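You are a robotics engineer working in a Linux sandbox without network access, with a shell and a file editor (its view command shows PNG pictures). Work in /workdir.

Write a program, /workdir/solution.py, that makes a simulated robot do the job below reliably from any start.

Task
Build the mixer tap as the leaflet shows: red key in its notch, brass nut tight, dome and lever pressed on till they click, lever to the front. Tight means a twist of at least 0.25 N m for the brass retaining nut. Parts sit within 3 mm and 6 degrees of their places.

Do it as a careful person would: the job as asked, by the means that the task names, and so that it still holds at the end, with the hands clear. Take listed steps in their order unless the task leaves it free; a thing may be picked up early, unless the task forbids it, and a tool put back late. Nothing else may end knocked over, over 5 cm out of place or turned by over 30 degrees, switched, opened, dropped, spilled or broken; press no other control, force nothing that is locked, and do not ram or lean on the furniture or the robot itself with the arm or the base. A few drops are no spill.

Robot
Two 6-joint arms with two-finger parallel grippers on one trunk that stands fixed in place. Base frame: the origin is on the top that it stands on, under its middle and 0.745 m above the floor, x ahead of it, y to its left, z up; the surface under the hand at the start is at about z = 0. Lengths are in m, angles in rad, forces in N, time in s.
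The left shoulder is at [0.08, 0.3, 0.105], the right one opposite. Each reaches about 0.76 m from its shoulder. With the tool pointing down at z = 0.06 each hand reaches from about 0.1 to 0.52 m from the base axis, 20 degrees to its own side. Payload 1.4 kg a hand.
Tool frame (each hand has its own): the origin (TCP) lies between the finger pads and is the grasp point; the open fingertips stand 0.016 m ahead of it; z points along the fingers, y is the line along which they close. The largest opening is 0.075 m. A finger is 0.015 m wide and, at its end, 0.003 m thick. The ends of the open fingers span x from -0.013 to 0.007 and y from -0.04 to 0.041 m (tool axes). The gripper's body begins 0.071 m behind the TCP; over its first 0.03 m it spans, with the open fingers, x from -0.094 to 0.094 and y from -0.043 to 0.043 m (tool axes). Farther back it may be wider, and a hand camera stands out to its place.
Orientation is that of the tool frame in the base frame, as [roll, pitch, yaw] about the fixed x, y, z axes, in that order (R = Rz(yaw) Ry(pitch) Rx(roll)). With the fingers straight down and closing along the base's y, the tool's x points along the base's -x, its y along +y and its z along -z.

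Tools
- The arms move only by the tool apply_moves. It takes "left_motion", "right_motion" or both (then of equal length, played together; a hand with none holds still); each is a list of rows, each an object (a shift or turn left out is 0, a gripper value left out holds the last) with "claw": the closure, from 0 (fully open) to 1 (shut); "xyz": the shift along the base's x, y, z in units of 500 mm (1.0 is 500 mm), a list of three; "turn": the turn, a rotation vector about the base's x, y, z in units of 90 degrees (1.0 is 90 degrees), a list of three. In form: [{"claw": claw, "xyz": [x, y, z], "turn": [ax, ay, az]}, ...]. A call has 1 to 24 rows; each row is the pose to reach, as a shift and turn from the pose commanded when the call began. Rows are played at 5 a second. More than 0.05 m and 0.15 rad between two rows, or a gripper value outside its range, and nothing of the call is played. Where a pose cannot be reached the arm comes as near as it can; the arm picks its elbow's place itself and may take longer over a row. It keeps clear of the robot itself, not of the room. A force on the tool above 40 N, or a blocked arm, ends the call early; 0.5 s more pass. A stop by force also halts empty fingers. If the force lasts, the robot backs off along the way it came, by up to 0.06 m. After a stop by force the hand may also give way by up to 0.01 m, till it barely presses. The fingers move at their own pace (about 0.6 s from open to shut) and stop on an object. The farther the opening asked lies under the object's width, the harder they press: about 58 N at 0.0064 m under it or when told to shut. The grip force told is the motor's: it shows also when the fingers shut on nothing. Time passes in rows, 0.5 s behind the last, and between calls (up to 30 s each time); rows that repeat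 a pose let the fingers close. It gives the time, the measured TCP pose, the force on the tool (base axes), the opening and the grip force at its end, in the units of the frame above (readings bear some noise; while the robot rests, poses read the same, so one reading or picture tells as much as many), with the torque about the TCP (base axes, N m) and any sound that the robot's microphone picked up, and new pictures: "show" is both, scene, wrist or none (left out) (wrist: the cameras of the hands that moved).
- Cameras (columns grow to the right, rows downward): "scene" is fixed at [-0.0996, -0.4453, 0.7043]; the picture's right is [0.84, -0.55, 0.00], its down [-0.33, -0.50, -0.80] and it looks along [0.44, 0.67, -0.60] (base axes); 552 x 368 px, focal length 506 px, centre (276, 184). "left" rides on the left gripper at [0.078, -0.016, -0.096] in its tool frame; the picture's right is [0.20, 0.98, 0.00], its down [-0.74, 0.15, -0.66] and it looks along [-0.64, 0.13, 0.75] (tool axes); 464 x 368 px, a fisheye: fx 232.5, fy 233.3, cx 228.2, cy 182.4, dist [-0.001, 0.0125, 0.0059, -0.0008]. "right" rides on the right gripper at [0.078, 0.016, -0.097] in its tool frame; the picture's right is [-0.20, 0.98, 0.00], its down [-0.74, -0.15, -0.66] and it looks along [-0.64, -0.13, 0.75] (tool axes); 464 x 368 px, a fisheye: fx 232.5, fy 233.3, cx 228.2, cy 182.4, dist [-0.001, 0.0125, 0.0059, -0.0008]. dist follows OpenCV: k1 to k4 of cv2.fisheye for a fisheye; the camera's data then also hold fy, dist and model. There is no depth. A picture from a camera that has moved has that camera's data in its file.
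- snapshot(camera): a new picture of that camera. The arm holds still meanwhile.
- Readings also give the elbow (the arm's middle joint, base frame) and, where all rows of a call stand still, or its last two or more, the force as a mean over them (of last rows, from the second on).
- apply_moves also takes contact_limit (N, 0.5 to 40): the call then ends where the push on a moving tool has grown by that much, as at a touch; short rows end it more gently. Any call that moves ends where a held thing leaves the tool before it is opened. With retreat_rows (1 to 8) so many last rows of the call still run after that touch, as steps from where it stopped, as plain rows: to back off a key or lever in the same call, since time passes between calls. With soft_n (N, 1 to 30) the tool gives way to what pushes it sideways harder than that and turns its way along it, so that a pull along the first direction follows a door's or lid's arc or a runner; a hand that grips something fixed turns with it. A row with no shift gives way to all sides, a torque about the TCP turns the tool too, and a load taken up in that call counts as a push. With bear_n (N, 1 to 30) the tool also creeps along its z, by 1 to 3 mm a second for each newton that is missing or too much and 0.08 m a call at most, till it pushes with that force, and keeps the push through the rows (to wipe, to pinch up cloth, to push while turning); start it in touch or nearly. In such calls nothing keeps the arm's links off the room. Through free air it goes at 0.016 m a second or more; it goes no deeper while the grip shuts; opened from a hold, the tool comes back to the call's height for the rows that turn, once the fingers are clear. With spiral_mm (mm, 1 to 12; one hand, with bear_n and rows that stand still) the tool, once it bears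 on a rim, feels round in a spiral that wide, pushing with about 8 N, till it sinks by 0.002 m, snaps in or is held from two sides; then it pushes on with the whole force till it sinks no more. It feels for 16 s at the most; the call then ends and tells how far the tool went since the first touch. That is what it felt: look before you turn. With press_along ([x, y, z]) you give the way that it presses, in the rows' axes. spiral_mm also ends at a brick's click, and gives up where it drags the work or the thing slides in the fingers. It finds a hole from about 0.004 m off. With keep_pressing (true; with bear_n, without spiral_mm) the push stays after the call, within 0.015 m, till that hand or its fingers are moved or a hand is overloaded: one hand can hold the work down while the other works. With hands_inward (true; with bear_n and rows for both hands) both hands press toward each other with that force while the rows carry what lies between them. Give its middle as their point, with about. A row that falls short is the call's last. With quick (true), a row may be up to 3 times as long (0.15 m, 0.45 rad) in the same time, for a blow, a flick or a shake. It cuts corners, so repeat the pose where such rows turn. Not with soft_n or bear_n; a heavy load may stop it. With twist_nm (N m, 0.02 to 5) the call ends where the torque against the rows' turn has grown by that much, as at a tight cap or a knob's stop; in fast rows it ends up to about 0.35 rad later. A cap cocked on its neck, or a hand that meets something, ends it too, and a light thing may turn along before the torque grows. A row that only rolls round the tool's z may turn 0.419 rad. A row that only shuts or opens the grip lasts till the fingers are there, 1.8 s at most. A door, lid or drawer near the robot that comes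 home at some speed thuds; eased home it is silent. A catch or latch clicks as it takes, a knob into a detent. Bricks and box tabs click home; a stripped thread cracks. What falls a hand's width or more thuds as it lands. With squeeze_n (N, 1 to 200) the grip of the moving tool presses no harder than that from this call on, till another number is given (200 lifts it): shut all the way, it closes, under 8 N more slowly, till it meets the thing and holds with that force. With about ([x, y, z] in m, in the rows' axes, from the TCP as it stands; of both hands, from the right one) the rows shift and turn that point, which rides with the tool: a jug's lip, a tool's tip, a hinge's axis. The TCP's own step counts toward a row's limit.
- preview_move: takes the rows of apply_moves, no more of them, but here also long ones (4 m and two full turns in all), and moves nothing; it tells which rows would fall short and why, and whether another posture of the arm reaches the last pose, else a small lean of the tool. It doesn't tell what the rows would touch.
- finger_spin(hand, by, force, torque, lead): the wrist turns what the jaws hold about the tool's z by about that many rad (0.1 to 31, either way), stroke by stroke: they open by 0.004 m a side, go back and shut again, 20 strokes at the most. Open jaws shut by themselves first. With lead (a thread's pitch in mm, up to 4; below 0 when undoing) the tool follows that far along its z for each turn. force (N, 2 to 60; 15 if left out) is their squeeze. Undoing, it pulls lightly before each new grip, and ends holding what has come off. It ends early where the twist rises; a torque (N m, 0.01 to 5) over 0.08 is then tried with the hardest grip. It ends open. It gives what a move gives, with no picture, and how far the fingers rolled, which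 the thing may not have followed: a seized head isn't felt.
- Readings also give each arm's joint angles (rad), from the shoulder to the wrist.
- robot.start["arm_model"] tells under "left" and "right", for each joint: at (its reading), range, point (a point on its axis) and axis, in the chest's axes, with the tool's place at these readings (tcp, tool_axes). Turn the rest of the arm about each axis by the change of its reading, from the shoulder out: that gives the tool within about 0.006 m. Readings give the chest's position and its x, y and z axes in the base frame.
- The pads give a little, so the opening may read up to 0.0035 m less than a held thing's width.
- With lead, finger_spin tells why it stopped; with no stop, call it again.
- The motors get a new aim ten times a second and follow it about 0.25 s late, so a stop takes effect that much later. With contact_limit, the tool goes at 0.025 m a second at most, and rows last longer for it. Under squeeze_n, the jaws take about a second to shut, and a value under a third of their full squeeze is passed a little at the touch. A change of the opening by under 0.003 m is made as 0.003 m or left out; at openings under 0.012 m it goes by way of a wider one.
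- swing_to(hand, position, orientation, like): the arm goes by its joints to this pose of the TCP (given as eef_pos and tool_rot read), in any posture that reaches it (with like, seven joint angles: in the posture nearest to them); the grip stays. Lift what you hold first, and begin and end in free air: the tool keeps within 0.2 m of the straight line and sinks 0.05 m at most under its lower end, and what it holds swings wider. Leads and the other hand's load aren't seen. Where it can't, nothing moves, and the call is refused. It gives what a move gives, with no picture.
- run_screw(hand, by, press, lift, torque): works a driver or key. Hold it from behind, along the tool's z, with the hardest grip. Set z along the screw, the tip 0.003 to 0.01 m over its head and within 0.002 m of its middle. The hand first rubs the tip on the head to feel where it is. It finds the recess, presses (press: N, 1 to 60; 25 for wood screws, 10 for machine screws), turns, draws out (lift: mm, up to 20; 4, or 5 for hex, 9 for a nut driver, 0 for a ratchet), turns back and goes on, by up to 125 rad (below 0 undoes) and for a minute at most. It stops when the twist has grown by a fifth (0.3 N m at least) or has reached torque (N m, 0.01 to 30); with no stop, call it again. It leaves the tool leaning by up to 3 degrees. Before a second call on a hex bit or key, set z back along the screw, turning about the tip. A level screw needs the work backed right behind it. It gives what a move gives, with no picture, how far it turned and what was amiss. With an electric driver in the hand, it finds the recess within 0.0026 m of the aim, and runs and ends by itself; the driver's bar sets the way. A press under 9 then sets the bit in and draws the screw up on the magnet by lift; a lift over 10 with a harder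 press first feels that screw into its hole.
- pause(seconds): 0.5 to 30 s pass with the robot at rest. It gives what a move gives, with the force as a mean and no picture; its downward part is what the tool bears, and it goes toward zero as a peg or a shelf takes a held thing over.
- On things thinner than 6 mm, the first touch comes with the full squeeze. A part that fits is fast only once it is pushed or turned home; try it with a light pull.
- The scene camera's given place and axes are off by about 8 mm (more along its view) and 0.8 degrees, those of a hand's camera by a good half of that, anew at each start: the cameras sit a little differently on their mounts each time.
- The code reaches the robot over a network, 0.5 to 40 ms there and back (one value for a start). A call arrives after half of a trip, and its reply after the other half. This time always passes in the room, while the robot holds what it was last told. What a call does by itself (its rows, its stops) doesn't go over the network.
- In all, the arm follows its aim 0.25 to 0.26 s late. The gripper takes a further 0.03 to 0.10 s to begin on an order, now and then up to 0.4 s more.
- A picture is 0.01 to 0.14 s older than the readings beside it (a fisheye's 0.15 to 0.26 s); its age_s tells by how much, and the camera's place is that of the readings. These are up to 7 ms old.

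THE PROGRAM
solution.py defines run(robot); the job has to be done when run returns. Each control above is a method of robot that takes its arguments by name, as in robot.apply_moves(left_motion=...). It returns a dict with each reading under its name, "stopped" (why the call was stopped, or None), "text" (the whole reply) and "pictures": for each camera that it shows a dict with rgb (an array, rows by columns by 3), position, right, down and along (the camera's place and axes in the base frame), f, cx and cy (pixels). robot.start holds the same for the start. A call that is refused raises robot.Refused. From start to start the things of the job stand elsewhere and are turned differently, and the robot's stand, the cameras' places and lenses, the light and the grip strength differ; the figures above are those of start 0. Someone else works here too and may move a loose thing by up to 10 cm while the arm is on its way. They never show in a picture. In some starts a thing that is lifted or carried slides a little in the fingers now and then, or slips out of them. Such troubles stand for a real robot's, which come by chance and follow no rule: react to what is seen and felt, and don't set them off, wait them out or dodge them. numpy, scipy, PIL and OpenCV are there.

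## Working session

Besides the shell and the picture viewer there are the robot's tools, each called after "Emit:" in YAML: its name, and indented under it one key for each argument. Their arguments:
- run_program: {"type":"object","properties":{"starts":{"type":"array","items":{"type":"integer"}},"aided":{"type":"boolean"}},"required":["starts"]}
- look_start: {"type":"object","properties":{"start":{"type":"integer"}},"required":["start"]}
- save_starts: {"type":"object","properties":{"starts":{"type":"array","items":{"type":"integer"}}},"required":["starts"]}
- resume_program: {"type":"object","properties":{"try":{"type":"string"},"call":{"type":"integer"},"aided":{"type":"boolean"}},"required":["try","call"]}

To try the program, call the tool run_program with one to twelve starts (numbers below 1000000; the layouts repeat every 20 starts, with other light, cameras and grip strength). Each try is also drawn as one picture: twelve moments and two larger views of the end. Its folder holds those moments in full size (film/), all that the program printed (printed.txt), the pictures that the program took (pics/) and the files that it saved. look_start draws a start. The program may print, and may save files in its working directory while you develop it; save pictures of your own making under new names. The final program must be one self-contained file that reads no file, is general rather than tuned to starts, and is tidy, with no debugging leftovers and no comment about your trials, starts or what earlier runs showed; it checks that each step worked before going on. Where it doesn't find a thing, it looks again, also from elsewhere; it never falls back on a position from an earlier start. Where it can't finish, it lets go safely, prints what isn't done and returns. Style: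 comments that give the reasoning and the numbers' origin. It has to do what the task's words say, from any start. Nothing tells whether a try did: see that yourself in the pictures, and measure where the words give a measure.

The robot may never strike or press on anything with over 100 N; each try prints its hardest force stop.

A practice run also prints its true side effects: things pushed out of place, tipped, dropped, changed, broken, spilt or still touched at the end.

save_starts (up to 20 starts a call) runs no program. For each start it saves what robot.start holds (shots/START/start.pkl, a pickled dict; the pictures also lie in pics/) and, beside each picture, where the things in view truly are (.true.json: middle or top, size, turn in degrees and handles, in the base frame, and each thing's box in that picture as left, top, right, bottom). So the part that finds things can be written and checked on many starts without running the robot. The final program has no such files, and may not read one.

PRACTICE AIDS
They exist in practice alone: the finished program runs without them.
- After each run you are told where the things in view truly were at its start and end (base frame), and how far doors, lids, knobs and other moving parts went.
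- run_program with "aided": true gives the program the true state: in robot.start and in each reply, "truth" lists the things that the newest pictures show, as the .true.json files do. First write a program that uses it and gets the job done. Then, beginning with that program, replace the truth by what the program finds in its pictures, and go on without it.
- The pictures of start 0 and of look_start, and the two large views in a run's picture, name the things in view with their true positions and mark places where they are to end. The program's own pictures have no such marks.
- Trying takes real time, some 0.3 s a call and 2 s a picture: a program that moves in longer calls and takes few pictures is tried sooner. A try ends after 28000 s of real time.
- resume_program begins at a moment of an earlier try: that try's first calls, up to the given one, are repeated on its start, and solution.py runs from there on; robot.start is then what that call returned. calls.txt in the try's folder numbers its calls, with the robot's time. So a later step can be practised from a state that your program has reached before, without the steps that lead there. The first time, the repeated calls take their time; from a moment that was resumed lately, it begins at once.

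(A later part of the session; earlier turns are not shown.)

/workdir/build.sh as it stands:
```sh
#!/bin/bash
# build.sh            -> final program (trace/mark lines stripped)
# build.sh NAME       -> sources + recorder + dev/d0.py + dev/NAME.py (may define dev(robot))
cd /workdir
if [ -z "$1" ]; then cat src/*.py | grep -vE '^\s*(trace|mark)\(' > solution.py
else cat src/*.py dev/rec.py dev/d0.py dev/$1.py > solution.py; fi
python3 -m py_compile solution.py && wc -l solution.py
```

```bash
cd /workdir; sed -n 300,560p src/90_job.py; cat dev/d0.py dev/rec.py
```

```text
                raise Setback("the jaws shut to %.0f mm on the nut" % (rig.opening(hand) / MM))

        def tighten():
            """Twist harder and harder. True once the nut stands up to it."""
            start, felt = angle_now(), [0.0]
            while len(felt) < 14 and angle_now() - start < 25 * DEG and felt[-1] < TIGHT:
                rig.bear(hand, tool(angle_now() + DEG), bench.tap[:3, 3], torque=-min(0.15 * len(felt), TIGHT) * UP)
                rig.move(hand, [{}] * 3)
                felt.append(rig.torque(hand)[2])
            trace("twist", np.round(felt, 2), np.degrees(angle_now() - start))
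            self.turned += angle_now() - start
            rig.ease(hand)
            return np.sort(felt)[-2:].mean() > TIGHT - 0.1 or max(felt) >= TIGHT

        rig.jaws(hand, NUT.gape)
        self.go_to(hand, tool(span / 2, 0.04))
        for doubt, lift in ((3 * MM, 0.015), (1.5 * MM, 0)):
            self.see_tap(rig.look(hand), doubt)
            rig.settle(hand, tool(span / 2, lift), within=1.5 * MM)
        tight, most = False, self.turned + 6 * 2 * np.pi
        while not tight and self.turned < most:
            grip_at(0)
            try:
                free = swing(span, -MM, twist_nm=0.3)
            finally:
                self.turned += angle_now()
            trace("stroke", np.degrees(self.turned), rig.force(hand), rig.torque(hand))
            if not free or self.turned > 4.3 * 2 * np.pi:
                grip_at(span / 3)
                tight = tighten()
        # Tight long before the thread's end means that it is cocked: back it off again.
        cocked = tight and self.turned < 3 * 2 * np.pi
        while cocked and self.turned > -span / 2:
            grip_at(span)
            swing(0)
            self.turned -= span
        rig.jaws(hand, NUT.gape)
        swing(span / 2)
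        rise(rig, hand, 0.04)
        if cocked or not tight:
            self.turned, self.stuck = 0.0, NUT
            raise Setback("the nut binds on its thread" if cocked else "the nut turns without getting tight")
        bench.fitted[NUT] = seat_of(NUT)
        if self.inspect(NUT, hand) > NUT.seat + 3 * MM:
            raise Setback("the nut is tight, but not down")

    def swivel(self, goal=0.0):
        """Measure the spout's yaw from above its tube, and lead it round till that is the goal."""
        rig, bench = self.rig, self.bench
        for _ in range(6):
            yaw = yaw_of(bench.fitted[SPOUT])
            # Shorter ways cost more, but may be easier to reach.
            ends = yaw + np.clip(wrap(goal - yaw), -SWIVELS, SWIVELS)
            hand, way, k = self.best_reach(lambda hand: [
                swivel_costs(hand, bench, np.linspace(yaw, end, 4)) + 4 * abs(wrap(goal - end)) for end in ends])
            end = ends[way]

            def tool(angle, lift=0.0):
                return bench.tap @ shift(z=SPOUT.seat + lift) @ turn(2, angle) @ tube_grasps()[0][k]

            rig.jaws(hand, TUBE_GAPE)
            self.go_to(hand, tool(yaw, LIFT))
            yaw = self.spout_yaw(hand)
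            if abs(wrap(goal - yaw)) > STRAIGHT:
                rig.glide(hand, tool(yaw, LIFT / 2))
                rig.settle(hand, tool(yaw), within=2 * MM)
                # A light grip centres the tube and lets it slide.
                rig.jaws(hand, 0, squeeze=8)
                rig.follow(hand, tool(yaw + np.linspace(0, wrap(end - yaw), int(abs(wrap(end - yaw)) / 0.06) + 2)[1:]))
                rig.settle(hand, tool(end), within=MM)
                bench.fitted[SPOUT] = seat_of(SPOUT, end)
                rig.jaws(hand, TUBE_GAPE)
                rise(rig, hand, LIFT)
                yaw = self.spout_yaw(hand)
            if abs(wrap(goal - yaw)) < 1.5 * STRAIGHT:
                return
        raise Setback("the spout does not stay where it is turned to")

    def spout_yaw(self, hand):
        """Measure the fitted spout's yaw; it may have swung far from where it was."""
        bench, view = self.bench, self.rig.look(hand)
        self.see_tap(view, 2 * MM, [(SPOUT.shape, bench.tap @ bench.fitted[SPOUT])], but=SPOUT)
        pose, support = fit_spout(bench, [view])
        trace("spout yaw", np.degrees(yaw_of(pose)), support)
        if support < SEEN:
            raise Setback("the spout does not show where it was")
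        bench.fitted[SPOUT] = pose
        return yaw_of(pose)

    # ------------------------------------------------------------ the leaflet's steps

    def make_room(self):
        """Move aside the parts that could hardly be taken once the spout's tube hangs over them."""
        hands, bench = self.rig.hands, self.bench
        later = bench.with_spout(0.0)
        for part in PARTS[1:]:
            if self.grip is None and part not in bench.lost:
                picks = pick_costs(hands, bench, part)
                if pick_costs(hands, later, part).min() > picks.min() + 4:
                    move = relay(hands, later, part, best_few(hands, grasps(part), picks))
                    trace("plan", part.name, "aside", move.cost)
                    if move.hand is not None:
                        self.take(part, move.hand, move.grasp)
            if self.grip is not None:
                self.set_down(later)

    def clear_way_to(self, part):
        """Swivel the spout aside if a part that is wanted has got under its tube all the same."""
        bench, now = self.bench, yaw_of(self.bench.fitted[SPOUT])
        turns = np.array([0, -40, 40, -80, 80]) * DEG
        costs = [pick_costs(self.rig.hands, bench.with_spout(now + angle), part).min() for angle in turns]
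        best = np.argmin(costs + (turns != 0) * (8 + np.abs(turns) + swivel_room(bench, now, now + turns)))
        if best:
            self.swivel(now + turns[best])

    def fetch(self, part):
        """Get a part into a hand that can put it on the tap. Returns its yaw there."""
        for detour in (4, 8, 30, 30):
            move = NO_MOVE
            if self.grip is None:
                if part in self.bench.lost:
                    raise Setback("the %s cannot be made out" % part.name)
                if part is not SPOUT:
                    self.clear_way_to(part)
                move = plan(self.rig.hands, self.bench, part, detour)
                trace("plan", part.name, move.hand.side, move.cost, np.degrees(np.arccos(-move.grasp[2, 2])), move.place is None)
                self.take(part, move.hand, move.grasp)
            grip = self.grip
            costs, yaws = fitting_costs(grip.hand, self.bench, part, turn(2, COMPASS) @ inverse(grip.held))
            # After two setbacks with one grip, a fresh one is taken.
            if move.place is None and grip.known and grip.setbacks < 2 and np.isfinite(costs[0]):
                return yaws[0]
            self.set_down()
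        raise Setback("no hand can bring the %s to the tap" % part.name)

    def make_fast(self, part):
        """Get a part that is on the tap home. The spout's own weight does that."""
        rig = self.rig
        if part is NUT:
            return self.screw_down()
        if part is CARTRIDGE:
            home = part.seat + 2.5 * MM
            fast = self.bench.fitted[part][2, 3] < home or self.press_from_above(part) < home
        elif part is not SPOUT and not rig.clicked:
            self.press_from_above(part)
            fast = rig.clicked
        else:
            fast = True
        if not fast:
            self.stuck = part
            raise Setback("the %s does not go home" % part.name)

    def fit(self, part):
        """Get a part from where it is onto its seat, and make it fast."""
        bench = self.bench
        if part in self.done:
            return
        if self.stuck is part and part in bench.fitted:
            bench.loose[part] = bench.forget(part)
        if part not in bench.fitted:
            yaw = self.fetch(part)
            self.stuck = None
            mark("taken", self, yaw)
            self.put_on(yaw)
        self.make_fast(part)
        self.book(part)

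    def book(self, part):
        """Count a part as done."""
        if part is not SPOUT:
            self.bench.forget(part)
            self.bench.fitted[part] = seat_of(part)
        self.done.append(part)
        self.rig.clicked, self.grip, self.stuck = False, None, None

    def turn_to_front(self):
        if abs(yaw_of(self.bench.fitted[SPOUT])) > 3 * DEG:
            self.swivel()

    def stand_clear(self):
        for hand in self.free_hands():
            retire(self.rig, hand, UNKNOWN if self.bench.tap is None else self.bench.things())

    # ------------------------------------------------------------ after a setback

    def draw_back(self):
        """Take the load off the arms and raise them, with the part if a hand still has it."""
        rig, bench, grip = self.rig, self.bench, self.grip
        # Whatever went wrong after a click, that part is home.
        if rig.clicked and NUT in self.done and LEVER not in self.done:
            self.book(PARTS[len(self.done)])
        elif grip is not None and not grip.holds():
            bench.loose[grip.part], self.grip = grip.pose(), None
        for hand in rig.hands:
            rig.ease(hand)
            if hand not in self.free_hands():
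                above = bench.tap[2, 3] + grip.part.entry + HOVER - grip.pose()[2, 3]
                grip.setbacks += 1
                rise(rig, hand, max(above, 0.005), step=0.006)
            elif rig.tool(hand)[2, 3] < 0.215:
                if rig.opening(hand) > 5 * MM:
                    rig.jaws(hand, rig.opening(hand) + 0.015)
                rise(rig, hand, 0.215 - rig.tool(hand)[2, 3])

    def look_again(self):
        """Find everything anew that is not in a hand."""
        rig, bench = self.rig, self.bench
        if bench.tap is None:
            return self.begin()
        views = [] if self.grip is None else [rig.look(self.grip.hand)]
        views += survey(rig, self.free_hands(), bench.things() + UNKNOWN)
        self.locate(views)
        if SPOUT in self.done:
            pose, support = fit_spout(bench, best_views(views, bench.tap[:3, 3])[:3])
            if support > SEEN:
                bench.fitted[SPOUT] = pose

    def insist(self, step, *what):
        """Do a step, and after a setback look again and try anew."""
        for tries_left in range(TRIES - 1, -1, -1):
            try:
                if tries_left < TRIES - 1:
                    self.draw_back()
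                    self.look_again()
                return step(*what)
            except MISHAPS as why:
                print("Setback: %s" % why)
                trace("setback", why)
                if not tries_left:
                    raise

    def give_up(self):
        """Put down what is held and take the hands away, as far as that can be done."""
        for step in (self.draw_back, lambda: self.grip and self.set_down(), self.stand_clear):
            try:
                step()
            except MISHAPS as why:
                print("While giving up: %s" % why)


TRIES = 8


def run(robot):
    job = Job(robot)
    try:
        job.insist(lambda: job.bench.tap is not None or job.begin())
        job.insist(job.make_room)
        for part in PARTS:
            job.insist(job.fit, part)
            mark("fitted", job, part)
            if part is SPOUT:
                job.insist(job.turn_to_front)
        # The work on the tap may have nudged the spout.
        job.insist(job.swivel)
        job.insist(job.stand_clear)
        print("The tap is built.")
    except MISHAPS:
        job.give_up()
        print("Not done: %s." % (", ".join(part.name for part in PARTS if part not in job.done) or "turning the spout to the front"))
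NAMES={'granite offcut with the tap body':'tap','swivel spout':'spout','tap cartridge':'cartridge','brass retaining nut':'nut','chrome dome':'dome','tap lever':'lever','tap kit board':'board','mixer tap leaflet':'leaflet'}
def true_poses(things):
    o={}
    for t in things:
        n=NAMES.get(t['name']); c=np.array(t['centre']); Y=turn(2,t['yaw']*DEG)
        if n=='tap': o[n]=shift(c[0],c[1],t['foot_top_z'][1])@Y@shift(y=0.0453)
        elif n=='spout': o[n]=shift(*c)@Y@turn(0,t['tilt']*DEG)@shift(0,0.081,-0.0455)
        elif n=='board': o[n]=shift(c[0],c[1],0.009)@Y@turn(2,np.pi/2)
        elif n=='leaflet': o[n]=shift(c[0],c[1],0)@Y
        elif n: o[n]=shift(*c)@Y@shift(0,{'lever':.0405,'cartridge':.0015}.get(n,0),-{'lever':.0158,'cartridge':.0337,'nut':.007,'dome':.0142}[n])
    return o
BY={p.name:p for p in PARTS}
def truth(robot):
    T={}
    for l in robot.log: T.update(true_poses(l[2].get('truth',[])))
    return T
def mm(g): return (np.asarray(g)*np.repeat([1000,57.3],3)[:len(g)]).round(1)
def tr(name):
    for l in REC.log[::-1]:
        for t in l[2].get('truth',[]):
            if NAMES.get(t['name'])==name: return (t['centre'],t['yaw'],t['tilt'],t['foot_top_z'][0])
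def fmt(a):
    if isinstance(a,np.ndarray): return ' '.join('%g'%v for v in (mm(a) if a.shape==(6,) else a.round(2))).join('[]')
    return '%.2f'%a if isinstance(a,float) else str(a)
CUR=[None]; OUT=[]
def trace(tag,*a):
    if tag=='plan': CUR[0]=a[0]
    if tag=='setback' and not isinstance(a[0],Setback): print(traceback.format_exc(limit=-3)[-700:])
    line='%d %s %s'%(BASE+len(REC.log)-1,tag,' '.join(fmt(x) for x in a))
    if tag.split()[0] in('lower','dab','press','held','stroke','twist','on','aim') and CUR[0] and tr(CUR[0]): line+=' T'+str(tr(CUR[0]))
    if tag.split()[0] in('find','see') and tag.split()[1] in BY and tr(tag.split()[1]): line+=' T'+str(tr(tag.split()[1]))
    open('trace.txt','a').write(line+'\n')
BASE=0
def mark(tag,job,*more):
    """state for resuming"""
    n=BASE+len(REC.log)-1; g=job.grip; b=job.bench
    more=[m.name if isinstance(m,Part) else m for m in more]
    pickle.dump(dict(hands=[h.__dict__ for h in job.rig.hands],lead=job.rig.lead,board=b.board,tap=b.tap,loose={p.name:v for p,v in b.loose.items()},fitted={p.name:v for p,v in b.fitted.items()},
       grip=g and (g.hand.side,g.part.name,g.held),done=[p.name for p in job.done],turned=job.turned,more=more,tag=tag),open('state%d.pkl'%n,'wb'))
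    open('trace.txt','a').write('%d STATE %s\n'%(n,tag))
def load_state(robot,run,n):
    global BASE; BASE=n
    d=pickle.load(open('/workdir/runs/%s/state%d.pkl'%(run,n),'rb'))
    job=Job.__new__(Job); rig=job.rig=Rig.__new__(Rig); rig.robot=robot; rig.reply=robot.start; rig.rng=np.random.default_rng(0); rig.hands=[]; rig.lead=d['lead']; rig.clicked=False
    for hd in d['hands']:
        h=Hand.__new__(Hand); h.__dict__.update(hd); rig.hands.append(h)
    b=job.bench=Bench(); b.board=d['board']; b.tap=d['tap']; b.loose={BY[k]:v for k,v in d['loose'].items()}; b.fitted={BY[k]:v for k,v in d['fitted'].items()}
    job.done=[BY[k] for k in d['done']]; job.turned=d['turned']; job.stuck=None; b.lost=set()
    g=d['grip']; job.grip=g and Grip(rig,rig.hands[g[0]=='right'],BY[g[1]],*g[2:]); CUR[0]=g and g[1]
    return job,d['more']


import pickle, time, traceback
class Rec:
    def __init__(s, robot):
        s.r = robot; s.start = robot.start; s.Refused = robot.Refused; s.log = [('start', {}, robot.start)]
    def __getattr__(s, name):
        f = getattr(s.r, name)
        def g(**kw):
            r = f(**kw); s.log.append((name, kw, r))
            t = r.get('text', '')
            if (r.get('stopped') and 'torque' not in r['stopped']) or 'out of reach' in t or r.get('heard'):
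                line='%d !! %s %s %s' % (BASE+len(s.log) - 1, (r.get('stopped') or '')[:90], r.get('heard') or '', [l[-70:] for l in t.split('\n') if 'out of reach' in l] or '')
                open('trace.txt','a').write(line+'\n')
            return r
        return g
    def save(s): pickle.dump(s.log, open('log.pkl', 'wb'))
np.set_printoptions(precision=4, suppress=True, linewidth=170)
_inner = globals().get('run')
def run(robot):
    global REC
    rec = REC = Rec(robot); t0=time.time()
    try: (globals().get('dev') or _inner)(rec)
    except Setback as e: print('SETBACK',e)
    except Exception: print(traceback.format_exc(limit=-3)[-900:])
    finally: rec.save(); print('real %.0f s'%(time.time()-t0))
```

```bash
cd /workdir; cp -r src /tmp/src_031; ./build.sh full; cat tr.sh; cat dev/score.py; ls runs | tail -30; df -h /workdir | tail -1
```

```text
2358 solution.py
#!/bin/bash
# tr.sh RUN_startS [from] [to] : compact trace
awk -v a=${2:-0} -v b=${3:-99999} '$1>=a && $1<=b' runs/$1/trace.txt | cut -c1-150 | awk '{k=$2; if((k=="lower"||k=="press"||k=="stroke")&&k==p){n++; last=$0; next} if(n>0){print last}; n=0; if(k!="STATE")print; p=k}'
"""final truth of a run: yaws relative to the slab, offsets from the ideal places"""
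exec(open('/workdir/dev/lib.py').read())
for run in sorted(glob.glob('/workdir/runs/%s_start*'%sys.argv[1]),key=lambda r:int(r.split('start')[-1])):
    run=run.split('/')[-1]; log=L(run); T={}; T0={}
    for l in log:
        for t in l[2].get('truth',[]): T[NAMES.get(t['name'])]=t; T0.setdefault(NAMES.get(t['name']),t)
    if 'tap' not in T: print(run,'no truth'); continue
    y=T['tap']['yaw']; w=lambda a:(a+180)%360-180
    print('%-14s calls %4d'%(run,len(log)),' '.join('%s z%.0f y%+.0f t%d |'%(n[:3],T[n]['centre'][2]*1000,w(T[n]['yaw']-y)*(n in('spout','cartridge','lever')),T[n]['tilt']) for n in('spout','cartridge','nut','dome','lever')),
      'slab moved %.0f mm %.0f deg'%(length(np.subtract(T['tap']['centre'],T0['tap']['centre']))*1000,w(y-T0['tap']['yaw'])),open('/workdir/runs/%s/printed.txt'%run).read().count('Setback'))
026_start1
026_start10
026_start13
026_start18
026_start4
026_start6
027_start0
027_start1
027_start11
027_start12
027_start18
027_start19
027_start3
027_start5
027_start6
027_start7
027_start8
027_start9
028_start18
029_start0
029_start10
029_start13
029_start14
029_start15
029_start16
029_start17
029_start2
029_start4
029_start7
030_start2
/dev/vda        252G  4.5G   77G   6% /
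```

Emit:
run_program:
  starts: [20,21,22,23,24,25,26,27,28,29,30,31]
  aided: true

```text
start 20: the program ran to its end; ended at 1615 s after 346 calls; force stops 0; side effects: none; picture: runs/031_start20/film.png
truly, at the start (base frame, m): granite offcut with the tap body middle [0.337, 0.249, 0.078], turned -67.0 degrees; swivel spout middle [0.364, 0.46, 0.055], turned -90.0 degrees; tap cartridge middle [0.322, 0.057, 0.044], turned -64.0 degrees; brass retaining nut middle [0.455, -0.09, 0.016], turned -90.0 degrees; chrome dome middle [0.355, -0.09, 0.023], turned -90.0 degrees; tap lever middle [0.344, 0.0, 0.025], turned -90.0 degrees; tap kit board middle [0.385, 0.21, 0.032], turned -90.0 degrees; mixer tap leaflet middle [0.652, 0.214, 0.133], turned -90.0 degrees
truly, at the end (base frame, m): granite offcut with the tap body middle [0.337, 0.249, 0.078], turned -67.0 degrees; swivel spout middle [0.471, 0.358, 0.028], turned 144.0 degrees; tap cartridge middle [0.322, 0.057, 0.044], turned -64.0 degrees; brass retaining nut middle [0.455, -0.09, 0.016], turned -90.0 degrees; chrome dome middle [0.355, -0.09, 0.023], turned -90.0 degrees; tap lever middle [0.344, 0.0, 0.025], turned -90.0 degrees; tap kit board middle [0.385, 0.21, 0.032], turned -90.0 degrees
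Setback: the spout has slipped in the fingers
Setback: stopped in row 10 (left hand): the held thing left the tool
Setback: the spout cannot be made out
Setback: the spout is not where it was
Setback: the spout cannot be made out
Setback: the spout cannot be made out
Setback: the spout is not where it was
Setback: the spout cannot be made out
Not done: spout, cartridge, nut, dome, lever.
real 2492 s

start 21: the program ran to its end; ended at 673 s after 458 calls; force stops 0; side effects: none; picture: runs/031_start21/film.png
truly, at the start (base frame, m): granite offcut with the tap body middle [0.282, 0.118, 0.078], turned 145.0 degrees; swivel spout middle [0.385, 0.404, 0.037], turned 51.0 degrees; tap cartridge middle [0.396, -0.082, 0.043], turned -90.0 degrees; brass retaining nut middle [0.398, -0.172, 0.016], turned -90.0 degrees; chrome dome middle [0.306, -0.195, 0.023], turned 166.0 degrees; tap lever middle [0.287, -0.083, 0.025], turned -90.0 degrees; tap kit board middle [0.327, 0.127, 0.032], turned -90.0 degrees; mixer tap leaflet middle [0.6, 0.089, 0.133], turned -90.0 degrees
truly, at the end (base frame, m): granite offcut with the tap body middle [0.282, 0.118, 0.078], turned 145.0 degrees; swivel spout middle [0.303, 0.147, 0.113], turned 145.0 degrees; chrome dome middle [0.256, 0.081, 0.144], turned -162.0 degrees; tap lever middle [0.28, 0.115, 0.177], turned 145.0 degrees; tap kit board middle [0.327, 0.127, 0.032], turned -90.0 degrees
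The tap is built.
real 1340 s

start 22: the program ran to its end; ended at 683 s after 461 calls; force stops 0; side effects: none; picture: runs/031_start22/film.png
truly, at the start (base frame, m): granite offcut with the tap body middle [0.277, 0.084, 0.078], turned 2.0 degrees; swivel spout middle [0.415, 0.421, 0.034], turned 94.0 degrees; tap cartridge middle [0.431, -0.067, 0.043], turned -99.0 degrees; brass retaining nut middle [0.405, -0.19, 0.016], turned -90.0 degrees; chrome dome middle [0.305, -0.19, 0.023], turned -90.0 degrees; tap lever middle [0.294, -0.1, 0.025], turned -90.0 degrees; tap kit board middle [0.335, 0.11, 0.032], turned -90.0 degrees; mixer tap leaflet middle [0.599, 0.114, 0.133], turned -88.0 degrees; fuse box cover middle [0.278, 0.4, -0.24], turned -90.0 degrees; fuse box base middle [0.242, 0.11, -0.237], turned -90.0 degrees
truly, at the end (base frame, m): granite offcut with the tap body middle [0.277, 0.084, 0.078], turned 2.0 degrees; swivel spout middle [0.28, 0.048, 0.113], turned 3.0 degrees; chrome dome middle [0.275, 0.129, 0.144], turned -50.0 degrees; tap lever middle [0.278, 0.088, 0.177], turned 3.0 degrees; tap kit board middle [0.335, 0.11, 0.032], turned -90.0 degrees
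Setback: the cartridge is not where it was
The tap is built.
real 1469 s

start 23: the program ran to its end; ended at 680 s after 454 calls; force stops 0; side effects: none; picture: runs/031_start23/film.png
truly, at the start (base frame, m): granite offcut with the tap body middle [0.321, 0.135, 0.078], turned -123.0 degrees; swivel spout middle [0.415, 0.47, 0.034], turned -142.0 degrees; tap cartridge middle [0.509, -0.084, 0.043], turned -102.0 degrees; brass retaining nut middle [0.464, -0.181, 0.016], turned -143.0 degrees; chrome dome middle [0.337, -0.211, 0.023], turned -113.0 degrees; tap lever middle [0.344, -0.1, 0.025], turned -90.0 degrees; tap kit board middle [0.385, 0.11, 0.032], turned -90.0 degrees; mixer tap leaflet middle [0.643, 0.11, 0.133], turned -90.0 degrees
truly, at the end (base frame, m): granite offcut with the tap body middle [0.322, 0.135, 0.078], turned -123.0 degrees; swivel spout middle [0.291, 0.155, 0.113], turned -124.0 degrees; chrome dome middle [0.359, 0.11, 0.144], turned -70.0 degrees; tap lever middle [0.325, 0.132, 0.177], turned -123.0 degrees
Setback: the cartridge is not where it was
The tap is built.
real 1314 s

start 24: the program ran to its end; ended at 930 s after 608 calls; force stops 0; side effects: none; picture: runs/031_start24/film.png
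truly, at the start (base frame, m): granite offcut with the tap body middle [0.282, -0.167, 0.078], turned 127.0 degrees; swivel spout middle [0.421, 0.133, 0.037], turned -175.0 degrees; tap cartridge middle [0.391, -0.394, 0.043], turned -91.0 degrees; brass retaining nut middle [0.409, -0.471, 0.016], turned -155.0 degrees; chrome dome middle [0.292, -0.483, 0.023], turned -91.0 degrees; tap lever middle [0.282, -0.393, 0.025], turned -91.0 degrees
truly, at the end (base frame, m): granite offcut with the tap body middle [0.282, -0.167, 0.078], turned 127.0 degrees; swivel spout middle [0.312, -0.146, 0.113], turned 127.0 degrees; chrome dome middle [0.246, -0.194, 0.144], turned -24.0 degrees; tap lever middle [0.278, -0.17, 0.177], turned 128.0 degrees; tap kit board middle [0.325, -0.183, 0.032], turned -91.0 degrees; mixer tap leaflet middle [0.608, -0.251, 0.133], turned -90.0 degrees
Setback: the spout has slipped in the fingers
Setback: stopped in row 5 (left hand): the held thing left the tool
Setback: the spout has slipped too far in the fingers
Setback: the cartridge is not where it was
The tap is built.
real 1655 s

start 25: the program ran to its end; ended at 807 s after 531 calls; force stops 0; side effects: none; picture: runs/031_start25/film.png
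truly, at the start (base frame, m): granite offcut with the tap body middle [0.323, 0.041, 0.078], turned -2.0 degrees; swivel spout middle [0.455, 0.331, 0.036], turned 79.0 degrees; tap cartridge middle [0.448, -0.11, 0.043], turned -119.0 degrees; brass retaining nut middle [0.455, -0.24, 0.016], turned -90.0 degrees; chrome dome middle [0.349, -0.222, 0.023], turned -25.0 degrees; tap lever middle [0.344, -0.15, 0.025], turned -90.0 degrees; tap kit board middle [0.385, 0.06, 0.032], turned -90.0 degrees; mixer tap leaflet middle [0.643, 0.06, 0.133], turned -90.0 degrees
truly, at the end (base frame, m): granite offcut with the tap body middle [0.324, 0.041, 0.078], turned -3.0 degrees; swivel spout middle [0.322, 0.004, 0.113], turned -2.0 degrees; chrome dome middle [0.326, 0.086, 0.144], turned 17.0 degrees; tap lever middle [0.322, 0.045, 0.177], turned -5.0 degrees
Setback: the spout has slipped in the fingers on its way down
Setback: stopped in row 6 (right hand): the held thing left the tool
The tap is built.
real 1563 s

start 26: the program ran to its end; ended at 1051 s after 651 calls; force stops 0; side effects: none; picture: runs/031_start26/film.png
truly, at the start (base frame, m): granite offcut with the tap body middle [0.341, 0.111, 0.078], turned -45.0 degrees; swivel spout middle [0.329, 0.413, 0.037], turned -169.0 degrees; tap cartridge middle [0.43, -0.085, 0.043], turned 102.0 degrees; brass retaining nut middle [0.443, -0.18, 0.016], turned -24.0 degrees; chrome dome middle [0.336, -0.198, 0.023], turned -91.0 degrees; tap lever middle [0.326, -0.108, 0.025], turned -91.0 degrees; tap kit board middle [0.369, 0.102, 0.032], turned -91.0 degrees; mixer tap leaflet middle [0.647, 0.077, 0.133], turned -90.0 degrees
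truly, at the end (base frame, m): granite offcut with the tap body middle [0.342, 0.11, 0.078], turned -45.0 degrees; swivel spout middle [0.317, 0.084, 0.114], turned -44.0 degrees; chrome dome middle [0.374, 0.142, 0.144], turned 15.0 degrees; tap lever middle [0.344, 0.114, 0.177], turned -48.0 degrees
Setback: stopped in row 3 (right hand): the held thing left the tool
Setback: stopped in row 5 (left hand): the held thing left the tool
Setback: stopped in row 5 (left hand): the held thing left the tool
The tap is built.
real 1752 s

start 27: the program ran to its end; ended at 1124 s after 476 calls; force stops 0; side effects: none; picture: runs/031_start27/film.png
truly, at the start (base frame, m): granite offcut with the tap body middle [0.369, 0.087, 0.078], turned 8.0 degrees; swivel spout middle [0.369, 0.49, 0.037], turned 94.0 degrees; tap cartridge middle [0.433, -0.043, 0.043], turned -88.0 degrees; brass retaining nut middle [0.445, -0.112, 0.016], turned 36.0 degrees; chrome dome middle [0.338, -0.137, 0.023], turned -88.0 degrees; tap lever middle [0.324, -0.047, 0.025], turned -88.0 degrees; tap kit board middle [0.357, 0.164, 0.032], turned -88.0 degrees; mixer tap leaflet middle [0.644, 0.157, 0.133], turned -89.0 degrees
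truly, at the end (base frame, m): granite offcut with the tap body middle [0.369, 0.087, 0.078], turned 8.0 degrees; swivel spout middle [0.375, 0.051, 0.113], turned 9.0 degrees; tap cartridge middle [0.491, -0.036, 0.028], turned -84.0 degrees; brass retaining nut middle [0.445, -0.112, 0.016], turned 36.0 degrees; chrome dome middle [0.338, -0.136, 0.023], turned -88.0 degrees; tap lever middle [0.324, -0.047, 0.025], turned -88.0 degrees; tap kit board middle [0.357, 0.164, 0.032], turned -88.0 degrees
Setback: the tap is not where it was
Setback: stopped in row 2 (right hand): the held thing left the tool
Setback: the cartridge cannot be made out
Setback: the cartridge cannot be made out
Setback: the cartridge cannot be made out
Setback: the cartridge cannot be made out
Setback: the cartridge cannot be made out
Setback: the cartridge cannot be made out
Setback: the cartridge cannot be made out
Not done: cartridge, nut, dome, lever.
real 1553 s

start 28: the program ran to its end; ended at 879 s after 526 calls; force stops 0; side effects: none; picture: runs/031_start28/film.png
truly, at the start (base frame, m): granite offcut with the tap body middle [0.378, 0.163, 0.078], turned -15.0 degrees; swivel spout middle [0.455, 0.445, 0.037], turned 12.0 degrees; tap cartridge middle [0.453, 0.0, 0.043], turned -90.0 degrees; brass retaining nut middle [0.455, -0.09, 0.016], turned -90.0 degrees; chrome dome middle [0.355, -0.09, 0.023], turned -90.0 degrees; tap lever middle [0.344, 0.0, 0.025], turned -90.0 degrees; tap kit board middle [0.385, 0.21, 0.032], turned -90.0 degrees; mixer tap leaflet middle [0.65, 0.157, 0.133], turned -88.0 degrees
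truly, at the end (base frame, m): granite offcut with the tap body middle [0.378, 0.163, 0.078], turned -16.0 degrees; swivel spout middle [0.368, 0.127, 0.113], turned -16.0 degrees; chrome dome middle [0.39, 0.206, 0.144], turned 7.0 degrees; tap lever middle [0.377, 0.168, 0.177], turned -20.0 degrees; tap kit board middle [0.385, 0.21, 0.032], turned -90.0 degrees
Setback: the lever is not where it was
Setback: the dome is not where it was
The tap is built.
real 1559 s

start 29: the program ran to its end; ended at 832 s after 494 calls; force stops 0; side effects: none; picture: runs/031_start29/film.png
truly, at the start (base frame, m): granite offcut with the tap body middle [0.277, 0.183, 0.078], turned 106.0 degrees; swivel spout middle [0.376, 0.501, 0.037], turned -170.0 degrees; tap cartridge middle [0.442, 0.015, 0.043], turned 70.0 degrees; brass retaining nut middle [0.411, -0.069, 0.016], turned 135.0 degrees; chrome dome middle [0.305, -0.09, 0.023], turned -90.0 degrees; tap lever middle [0.287, -0.017, 0.025], turned -80.0 degrees; tap kit board middle [0.335, 0.21, 0.032], turned -90.0 degrees; mixer tap leaflet middle [0.595, 0.17, 0.133], turned -90.0 degrees
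truly, at the end (base frame, m): granite offcut with the tap body middle [0.277, 0.183, 0.078], turned 106.0 degrees; swivel spout middle [0.312, 0.195, 0.113], turned 108.0 degrees; chrome dome middle [0.234, 0.17, 0.144], turned -66.0 degrees; tap lever middle [0.273, 0.182, 0.177], turned 107.0 degrees; tap kit board middle [0.335, 0.21, 0.032], turned -90.0 degrees
Setback: the lever is not where it was
Setback: stopped in row 3 (left hand): the held thing left the tool
The tap is built.
real 1433 s

start 30: the program ran to its end; ended at 605 s after 427 calls; force stops 0; side effects: none; picture: runs/031_start30/film.png
truly, at the start (base frame, m): granite offcut with the tap body middle [0.335, -0.018, 0.078], turned 166.0 degrees; swivel spout middle [0.367, 0.243, 0.043], turned 60.0 degrees; tap cartridge middle [0.321, -0.167, 0.045], turned 6.0 degrees; brass retaining nut middle [0.453, -0.326, 0.016], turned -18.0 degrees; chrome dome middle [0.339, -0.346, 0.023], turned -90.0 degrees; tap lever middle [0.388, -0.227, 0.025], turned 88.0 degrees; tap kit board middle [0.368, -0.046, 0.032], turned -90.0 degrees; mixer tap leaflet middle [0.657, 0.006, 0.133], turned -90.0 degrees
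truly, at the end (base frame, m): granite offcut with the tap body middle [0.335, -0.018, 0.078], turned 166.0 degrees; swivel spout middle [0.345, 0.018, 0.113], turned 165.0 degrees; chrome dome middle [0.324, -0.061, 0.144], turned -36.0 degrees; tap lever middle [0.335, -0.021, 0.177], turned 166.0 degrees
The tap is built.
real 1257 s

start 31: the program ran to its end; ended at 629 s after 449 calls; force stops 0; side effects: none; picture: runs/031_start31/film.png
truly, at the start (base frame, m): granite offcut with the tap body middle [0.36, 0.171, 0.078], turned -90.0 degrees; swivel spout middle [0.371, 0.429, 0.037], turned 27.0 degrees; tap cartridge middle [0.495, 0.051, 0.043], turned 54.0 degrees; brass retaining nut middle [0.447, -0.13, 0.016], turned -90.0 degrees; chrome dome middle [0.347, -0.129, 0.023], turned -90.0 degrees; tap lever middle [0.337, -0.039, 0.025], turned -90.0 degrees; tap kit board middle [0.38, 0.171, 0.032], turned -90.0 degrees; mixer tap leaflet middle [0.65, 0.158, 0.133], turned -89.0 degrees; fuse box cover middle [0.328, 0.45, -0.24], turned -90.0 degrees; fuse box base middle [0.292, 0.16, -0.237], turned -90.0 degrees; fuse box kit board middle [0.285, 0.16, -0.272], turned -90.0 degrees
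truly, at the end (base frame, m): granite offcut with the tap body middle [0.36, 0.171, 0.078], turned -91.0 degrees; swivel spout middle [0.323, 0.17, 0.113], turned -90.0 degrees; chrome dome middle [0.405, 0.17, 0.144], turned -61.0 degrees; tap lever middle [0.364, 0.171, 0.177], turned -90.0 degrees; tap kit board middle [0.38, 0.171, 0.032], turned -90.0 degrees
The tap is built.
real 1297 s
```

```bash
cd /workdir; OMP_NUM_THREADS=1 python3 dev/score.py 031; for s in 25 26 28 21; do echo == $s; grep -E "aim|on tap lever|held" runs/031_start$s/trace.txt | tail -9 | cut -c1-190; done
```

```text
031_start20    calls  347 spo z28 y-149 t90 | car z44 y+3 t4 | nut z16 y-0 t0 | dom z23 y-0 t0 | lev z25 y-23 t0 | slab moved 0 mm 0 deg 8
031_start21    calls  459 spo z113 y+0 t1 | car z143 y+0 t0 | nut z141 y+0 t0 | dom z144 y+0 t0 | lev z177 y+0 t0 | slab moved 0 mm 0 deg 0
031_start22    calls  462 spo z113 y+1 t1 | car z143 y+0 t0 | nut z141 y-0 t0 | dom z144 y-0 t0 | lev z177 y+1 t0 | slab moved 0 mm 0 deg 1
031_start23    calls  455 spo z113 y-1 t1 | car z143 y-1 t0 | nut z141 y-0 t0 | dom z144 y+0 t0 | lev z177 y+0 t0 | slab moved 1 mm 0 deg 1
031_start24    calls  609 spo z113 y+0 t2 | car z143 y+0 t0 | nut z141 y+0 t0 | dom z144 y-0 t0 | lev z177 y+1 t0 | slab moved 0 mm 0 deg 4
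031_start25    calls  532 spo z113 y+1 t2 | car z143 y-1 t0 | nut z141 y-0 t0 | dom z144 y+0 t0 | lev z177 y-2 t0 | slab moved 1 mm -1 deg 2
031_start26    calls  652 spo z114 y+1 t1 | car z143 y+0 t0 | nut z141 y+0 t0 | dom z144 y+0 t0 | lev z177 y-3 t0 | slab moved 1 mm 0 deg 3
031_start27    calls  477 spo z113 y+1 t1 | car z28 y-92 t90 | nut z16 y+0 t0 | dom z23 y-0 t0 | lev z25 y-96 t0 | slab moved 0 mm 0 deg 9
031_start28    calls  527 spo z113 y+0 t2 | car z143 y+0 t0 | nut z141 y-0 t0 | dom z144 y+0 t0 | lev z177 y-4 t0 | slab moved 0 mm -1 deg 2
031_start29    calls  495 spo z113 y+2 t2 | car z143 y-1 t0 | nut z141 y+0 t0 | dom z144 y-0 t0 | lev z177 y+1 t0 | slab moved 0 mm 0 deg 2
031_start30    calls  428 spo z113 y-1 t2 | car z143 y+0 t0 | nut z141 y-0 t0 | dom z144 y+0 t0 | lev z177 y+0 t0 | slab moved 0 mm 0 deg 0
031_start31    calls  450 spo z113 y+1 t2 | car z143 y+1 t0 | nut z141 y+0 t0 | dom z144 y+0 t0 | lev z177 y+1 t0 | slab moved 0 mm -1 deg 0
== 25
437 held [0.1 0 -0.1 0 0.2 -0] 0.69 T([0.327, 0.087, 0.163], 17.0, 2, 0.148)
462 held [1.1 0 -1 1.6 0.1 0] 0.43 T([0.341, -0.152, 0.066], -90.0, 1, 0.049)
465 held [-0.2 0.3 0.8 0.1 -4.6 -0.4] 0.37 T([0.143, -0.1, 0.069], -29.0, 5, 0.048)
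495 held [-0.9 0.4 0.2 -0.6 -0.1 -0.2] 0.58 T([0.14, -0.093, 0.056], -30.0, 2, 0.038)
497 held [0.4 0.2 -0.4 -0 4.4 -1] 0.60 T([0.324, 0.045, 0.221], -4.0, 2, 0.203)
503 held [0 0.1 -0.4 0.7 -1.3 1] 0.56 T([0.322, 0.045, 0.204], -6.0, 2, 0.187)
506 held [0.5 0.2 -0.6 -0.4 1 -0.3] 0.64 T([0.324, 0.045, 0.196], -4.0, 1, 0.18)
515 aim [0.3 0.1 19.4 0.1 0.1 0.3] 0.59 T([0.322, 0.045, 0.179], -5.0, 1, 0.162)
526 on tap lever [-0 -0.5 16.8 1.2 0.7 -1.3] 0.55 [-0.2 -0.3 16.4 4.3 1.5 0.5] 0.61 T([0.322, 0.045, 0.177], -5.0, 0, 0.162)
== 26
568 held [2.1 0.2 3.9 0 -0.2 -0] 0.53 T([0.373, 0.138, 0.197], 15.0, 1, 0.183)
572 held [0.1 -0 -0.4 0 -2.2 -0] 0.55 T([0.374, 0.142, 0.182], 15.0, 0, 0.168)
575 held [0.2 -0 -0.2 0 1.7 -0] 0.53 T([0.375, 0.142, 0.177], 16.0, 4, 0.159)
614 held [-1.2 -0 -0.5 -0.3 -1.4 -0.4] 0.51 T([0.325, -0.105, 0.064], -90.0, 1, 0.047)
616 held [-0.4 0.1 0.4 -0.4 -1 -1.2] 0.43 T([0.345, 0.107, 0.225], -47.0, 1, 0.209)
622 held [0.1 -0.1 -0.1 0 -0.2 -0.2] 0.44 T([0.342, 0.115, 0.207], -47.0, 2, 0.19)
625 held [0.4 -0.1 -0.5 -0.1 -0.1 -0.1] 0.45 T([0.341, 0.113, 0.2], -48.0, 2, 0.182)
634 aim [0.1 -0.2 20.5 -0 0.3 0.2] 0.46 T([0.344, 0.114, 0.181], -47.0, 2, 0.163)
646 on tap lever [0.3 -0.1 17 -0 0.3 -2.1] 0.62 [0.2 -0.2 17 -0.1 0.7 -2.2] 0.62 T([0.344, 0.114, 0.177], -48.0, 0, 0.162)
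== 28
440 held [-0.8 -0.3 -0.4 -0 -0.9 0.6] 0.62 T([0.345, -0.045, 0.066], -87.0, 1, 0.049)
442 held [-0.1 0 -0.2 0.6 0.1 -0.4] 0.59 T([0.148, -0.001, 0.07], -90.0, 1, 0.053)
471 held [-1.2 0.1 0.9 -1.6 -0.5 0.2] 0.42 T([0.145, 0.003, 0.06], -90.0, 1, 0.044)
473 held [0 -0.1 0.2 -1.1 -0.3 -1] 0.38 T([0.378, 0.161, 0.221], -17.0, 1, 0.204)
479 held [-0 -0.1 0.2 -0.3 -0.4 -0.4] 0.38 T([0.375, 0.169, 0.206], -18.0, 2, 0.189)
485 held [-1 0.1 1.5 0.2 -1.1 -0.9] 0.37 T([0.376, 0.167, 0.199], -19.0, 2, 0.181)
493 held [-0 -0.1 0.2 0.3 -0.4 -0.4] 0.39 T([0.375, 0.168, 0.192], -20.0, 2, 0.174)
500 aim [0.3 0.4 23.7 0 1 0] 0.41 T([0.377, 0.168, 0.185], -20.0, 3, 0.167)
513 on tap lever [-0 -0.3 18 -0.2 -0.5 -3.9] 0.56 [0.2 0 17.8 3.5 -0.3 -2] 0.58 T([0.377, 0.168, 0.177], -20.0, 0, 0.162)
== 21
343 held [0.1 0.1 -0.1 0 0.5 -0] 0.60 T([0.257, 0.082, 0.161], -162.0, 0, 0.147)
374 held [0.7 -0.2 -0 -0.6 -2.4 1] 0.52 T([0.285, -0.085, 0.067], -90.0, 1, 0.05)
376 held [-0.2 0 -0.1 0.6 2.9 -1] 0.60 T([0.376, -0.398, 0.07], 122.0, 2, 0.053)
401 held [-1.5 -0.3 0.4 -0.4 -1.7 -0.5] 0.44 T([0.373, -0.4, 0.06], 121.0, 1, 0.043)
403 held [0.2 -0.2 -0.4 0.1 -0.2 -0.2] 0.59 T([0.28, 0.111, 0.216], 146.0, 2, 0.198)
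408 held [0.1 -0.1 -0.2 0.2 -0 -0.2] 0.56 T([0.28, 0.114, 0.203], 145.0, 1, 0.186)
411 held [0.3 -0.1 -0.3 0.5 0.1 -0.2] 0.56 T([0.278, 0.114, 0.195], 145.0, 2, 0.178)
422 aim [-0.4 0.1 23 0.3 0.2 0.1] 0.54 T([0.28, 0.115, 0.182], 145.0, 2, 0.164)
435 on tap lever [-0.1 -0.6 17.2 1.1 -0 -0.7] 0.48 [-0.1 -0.3 16.5 5.4 0 -1.6] 0.54 T([0.28, 0.115, 0.177], 145.0, 0, 0.162)
```

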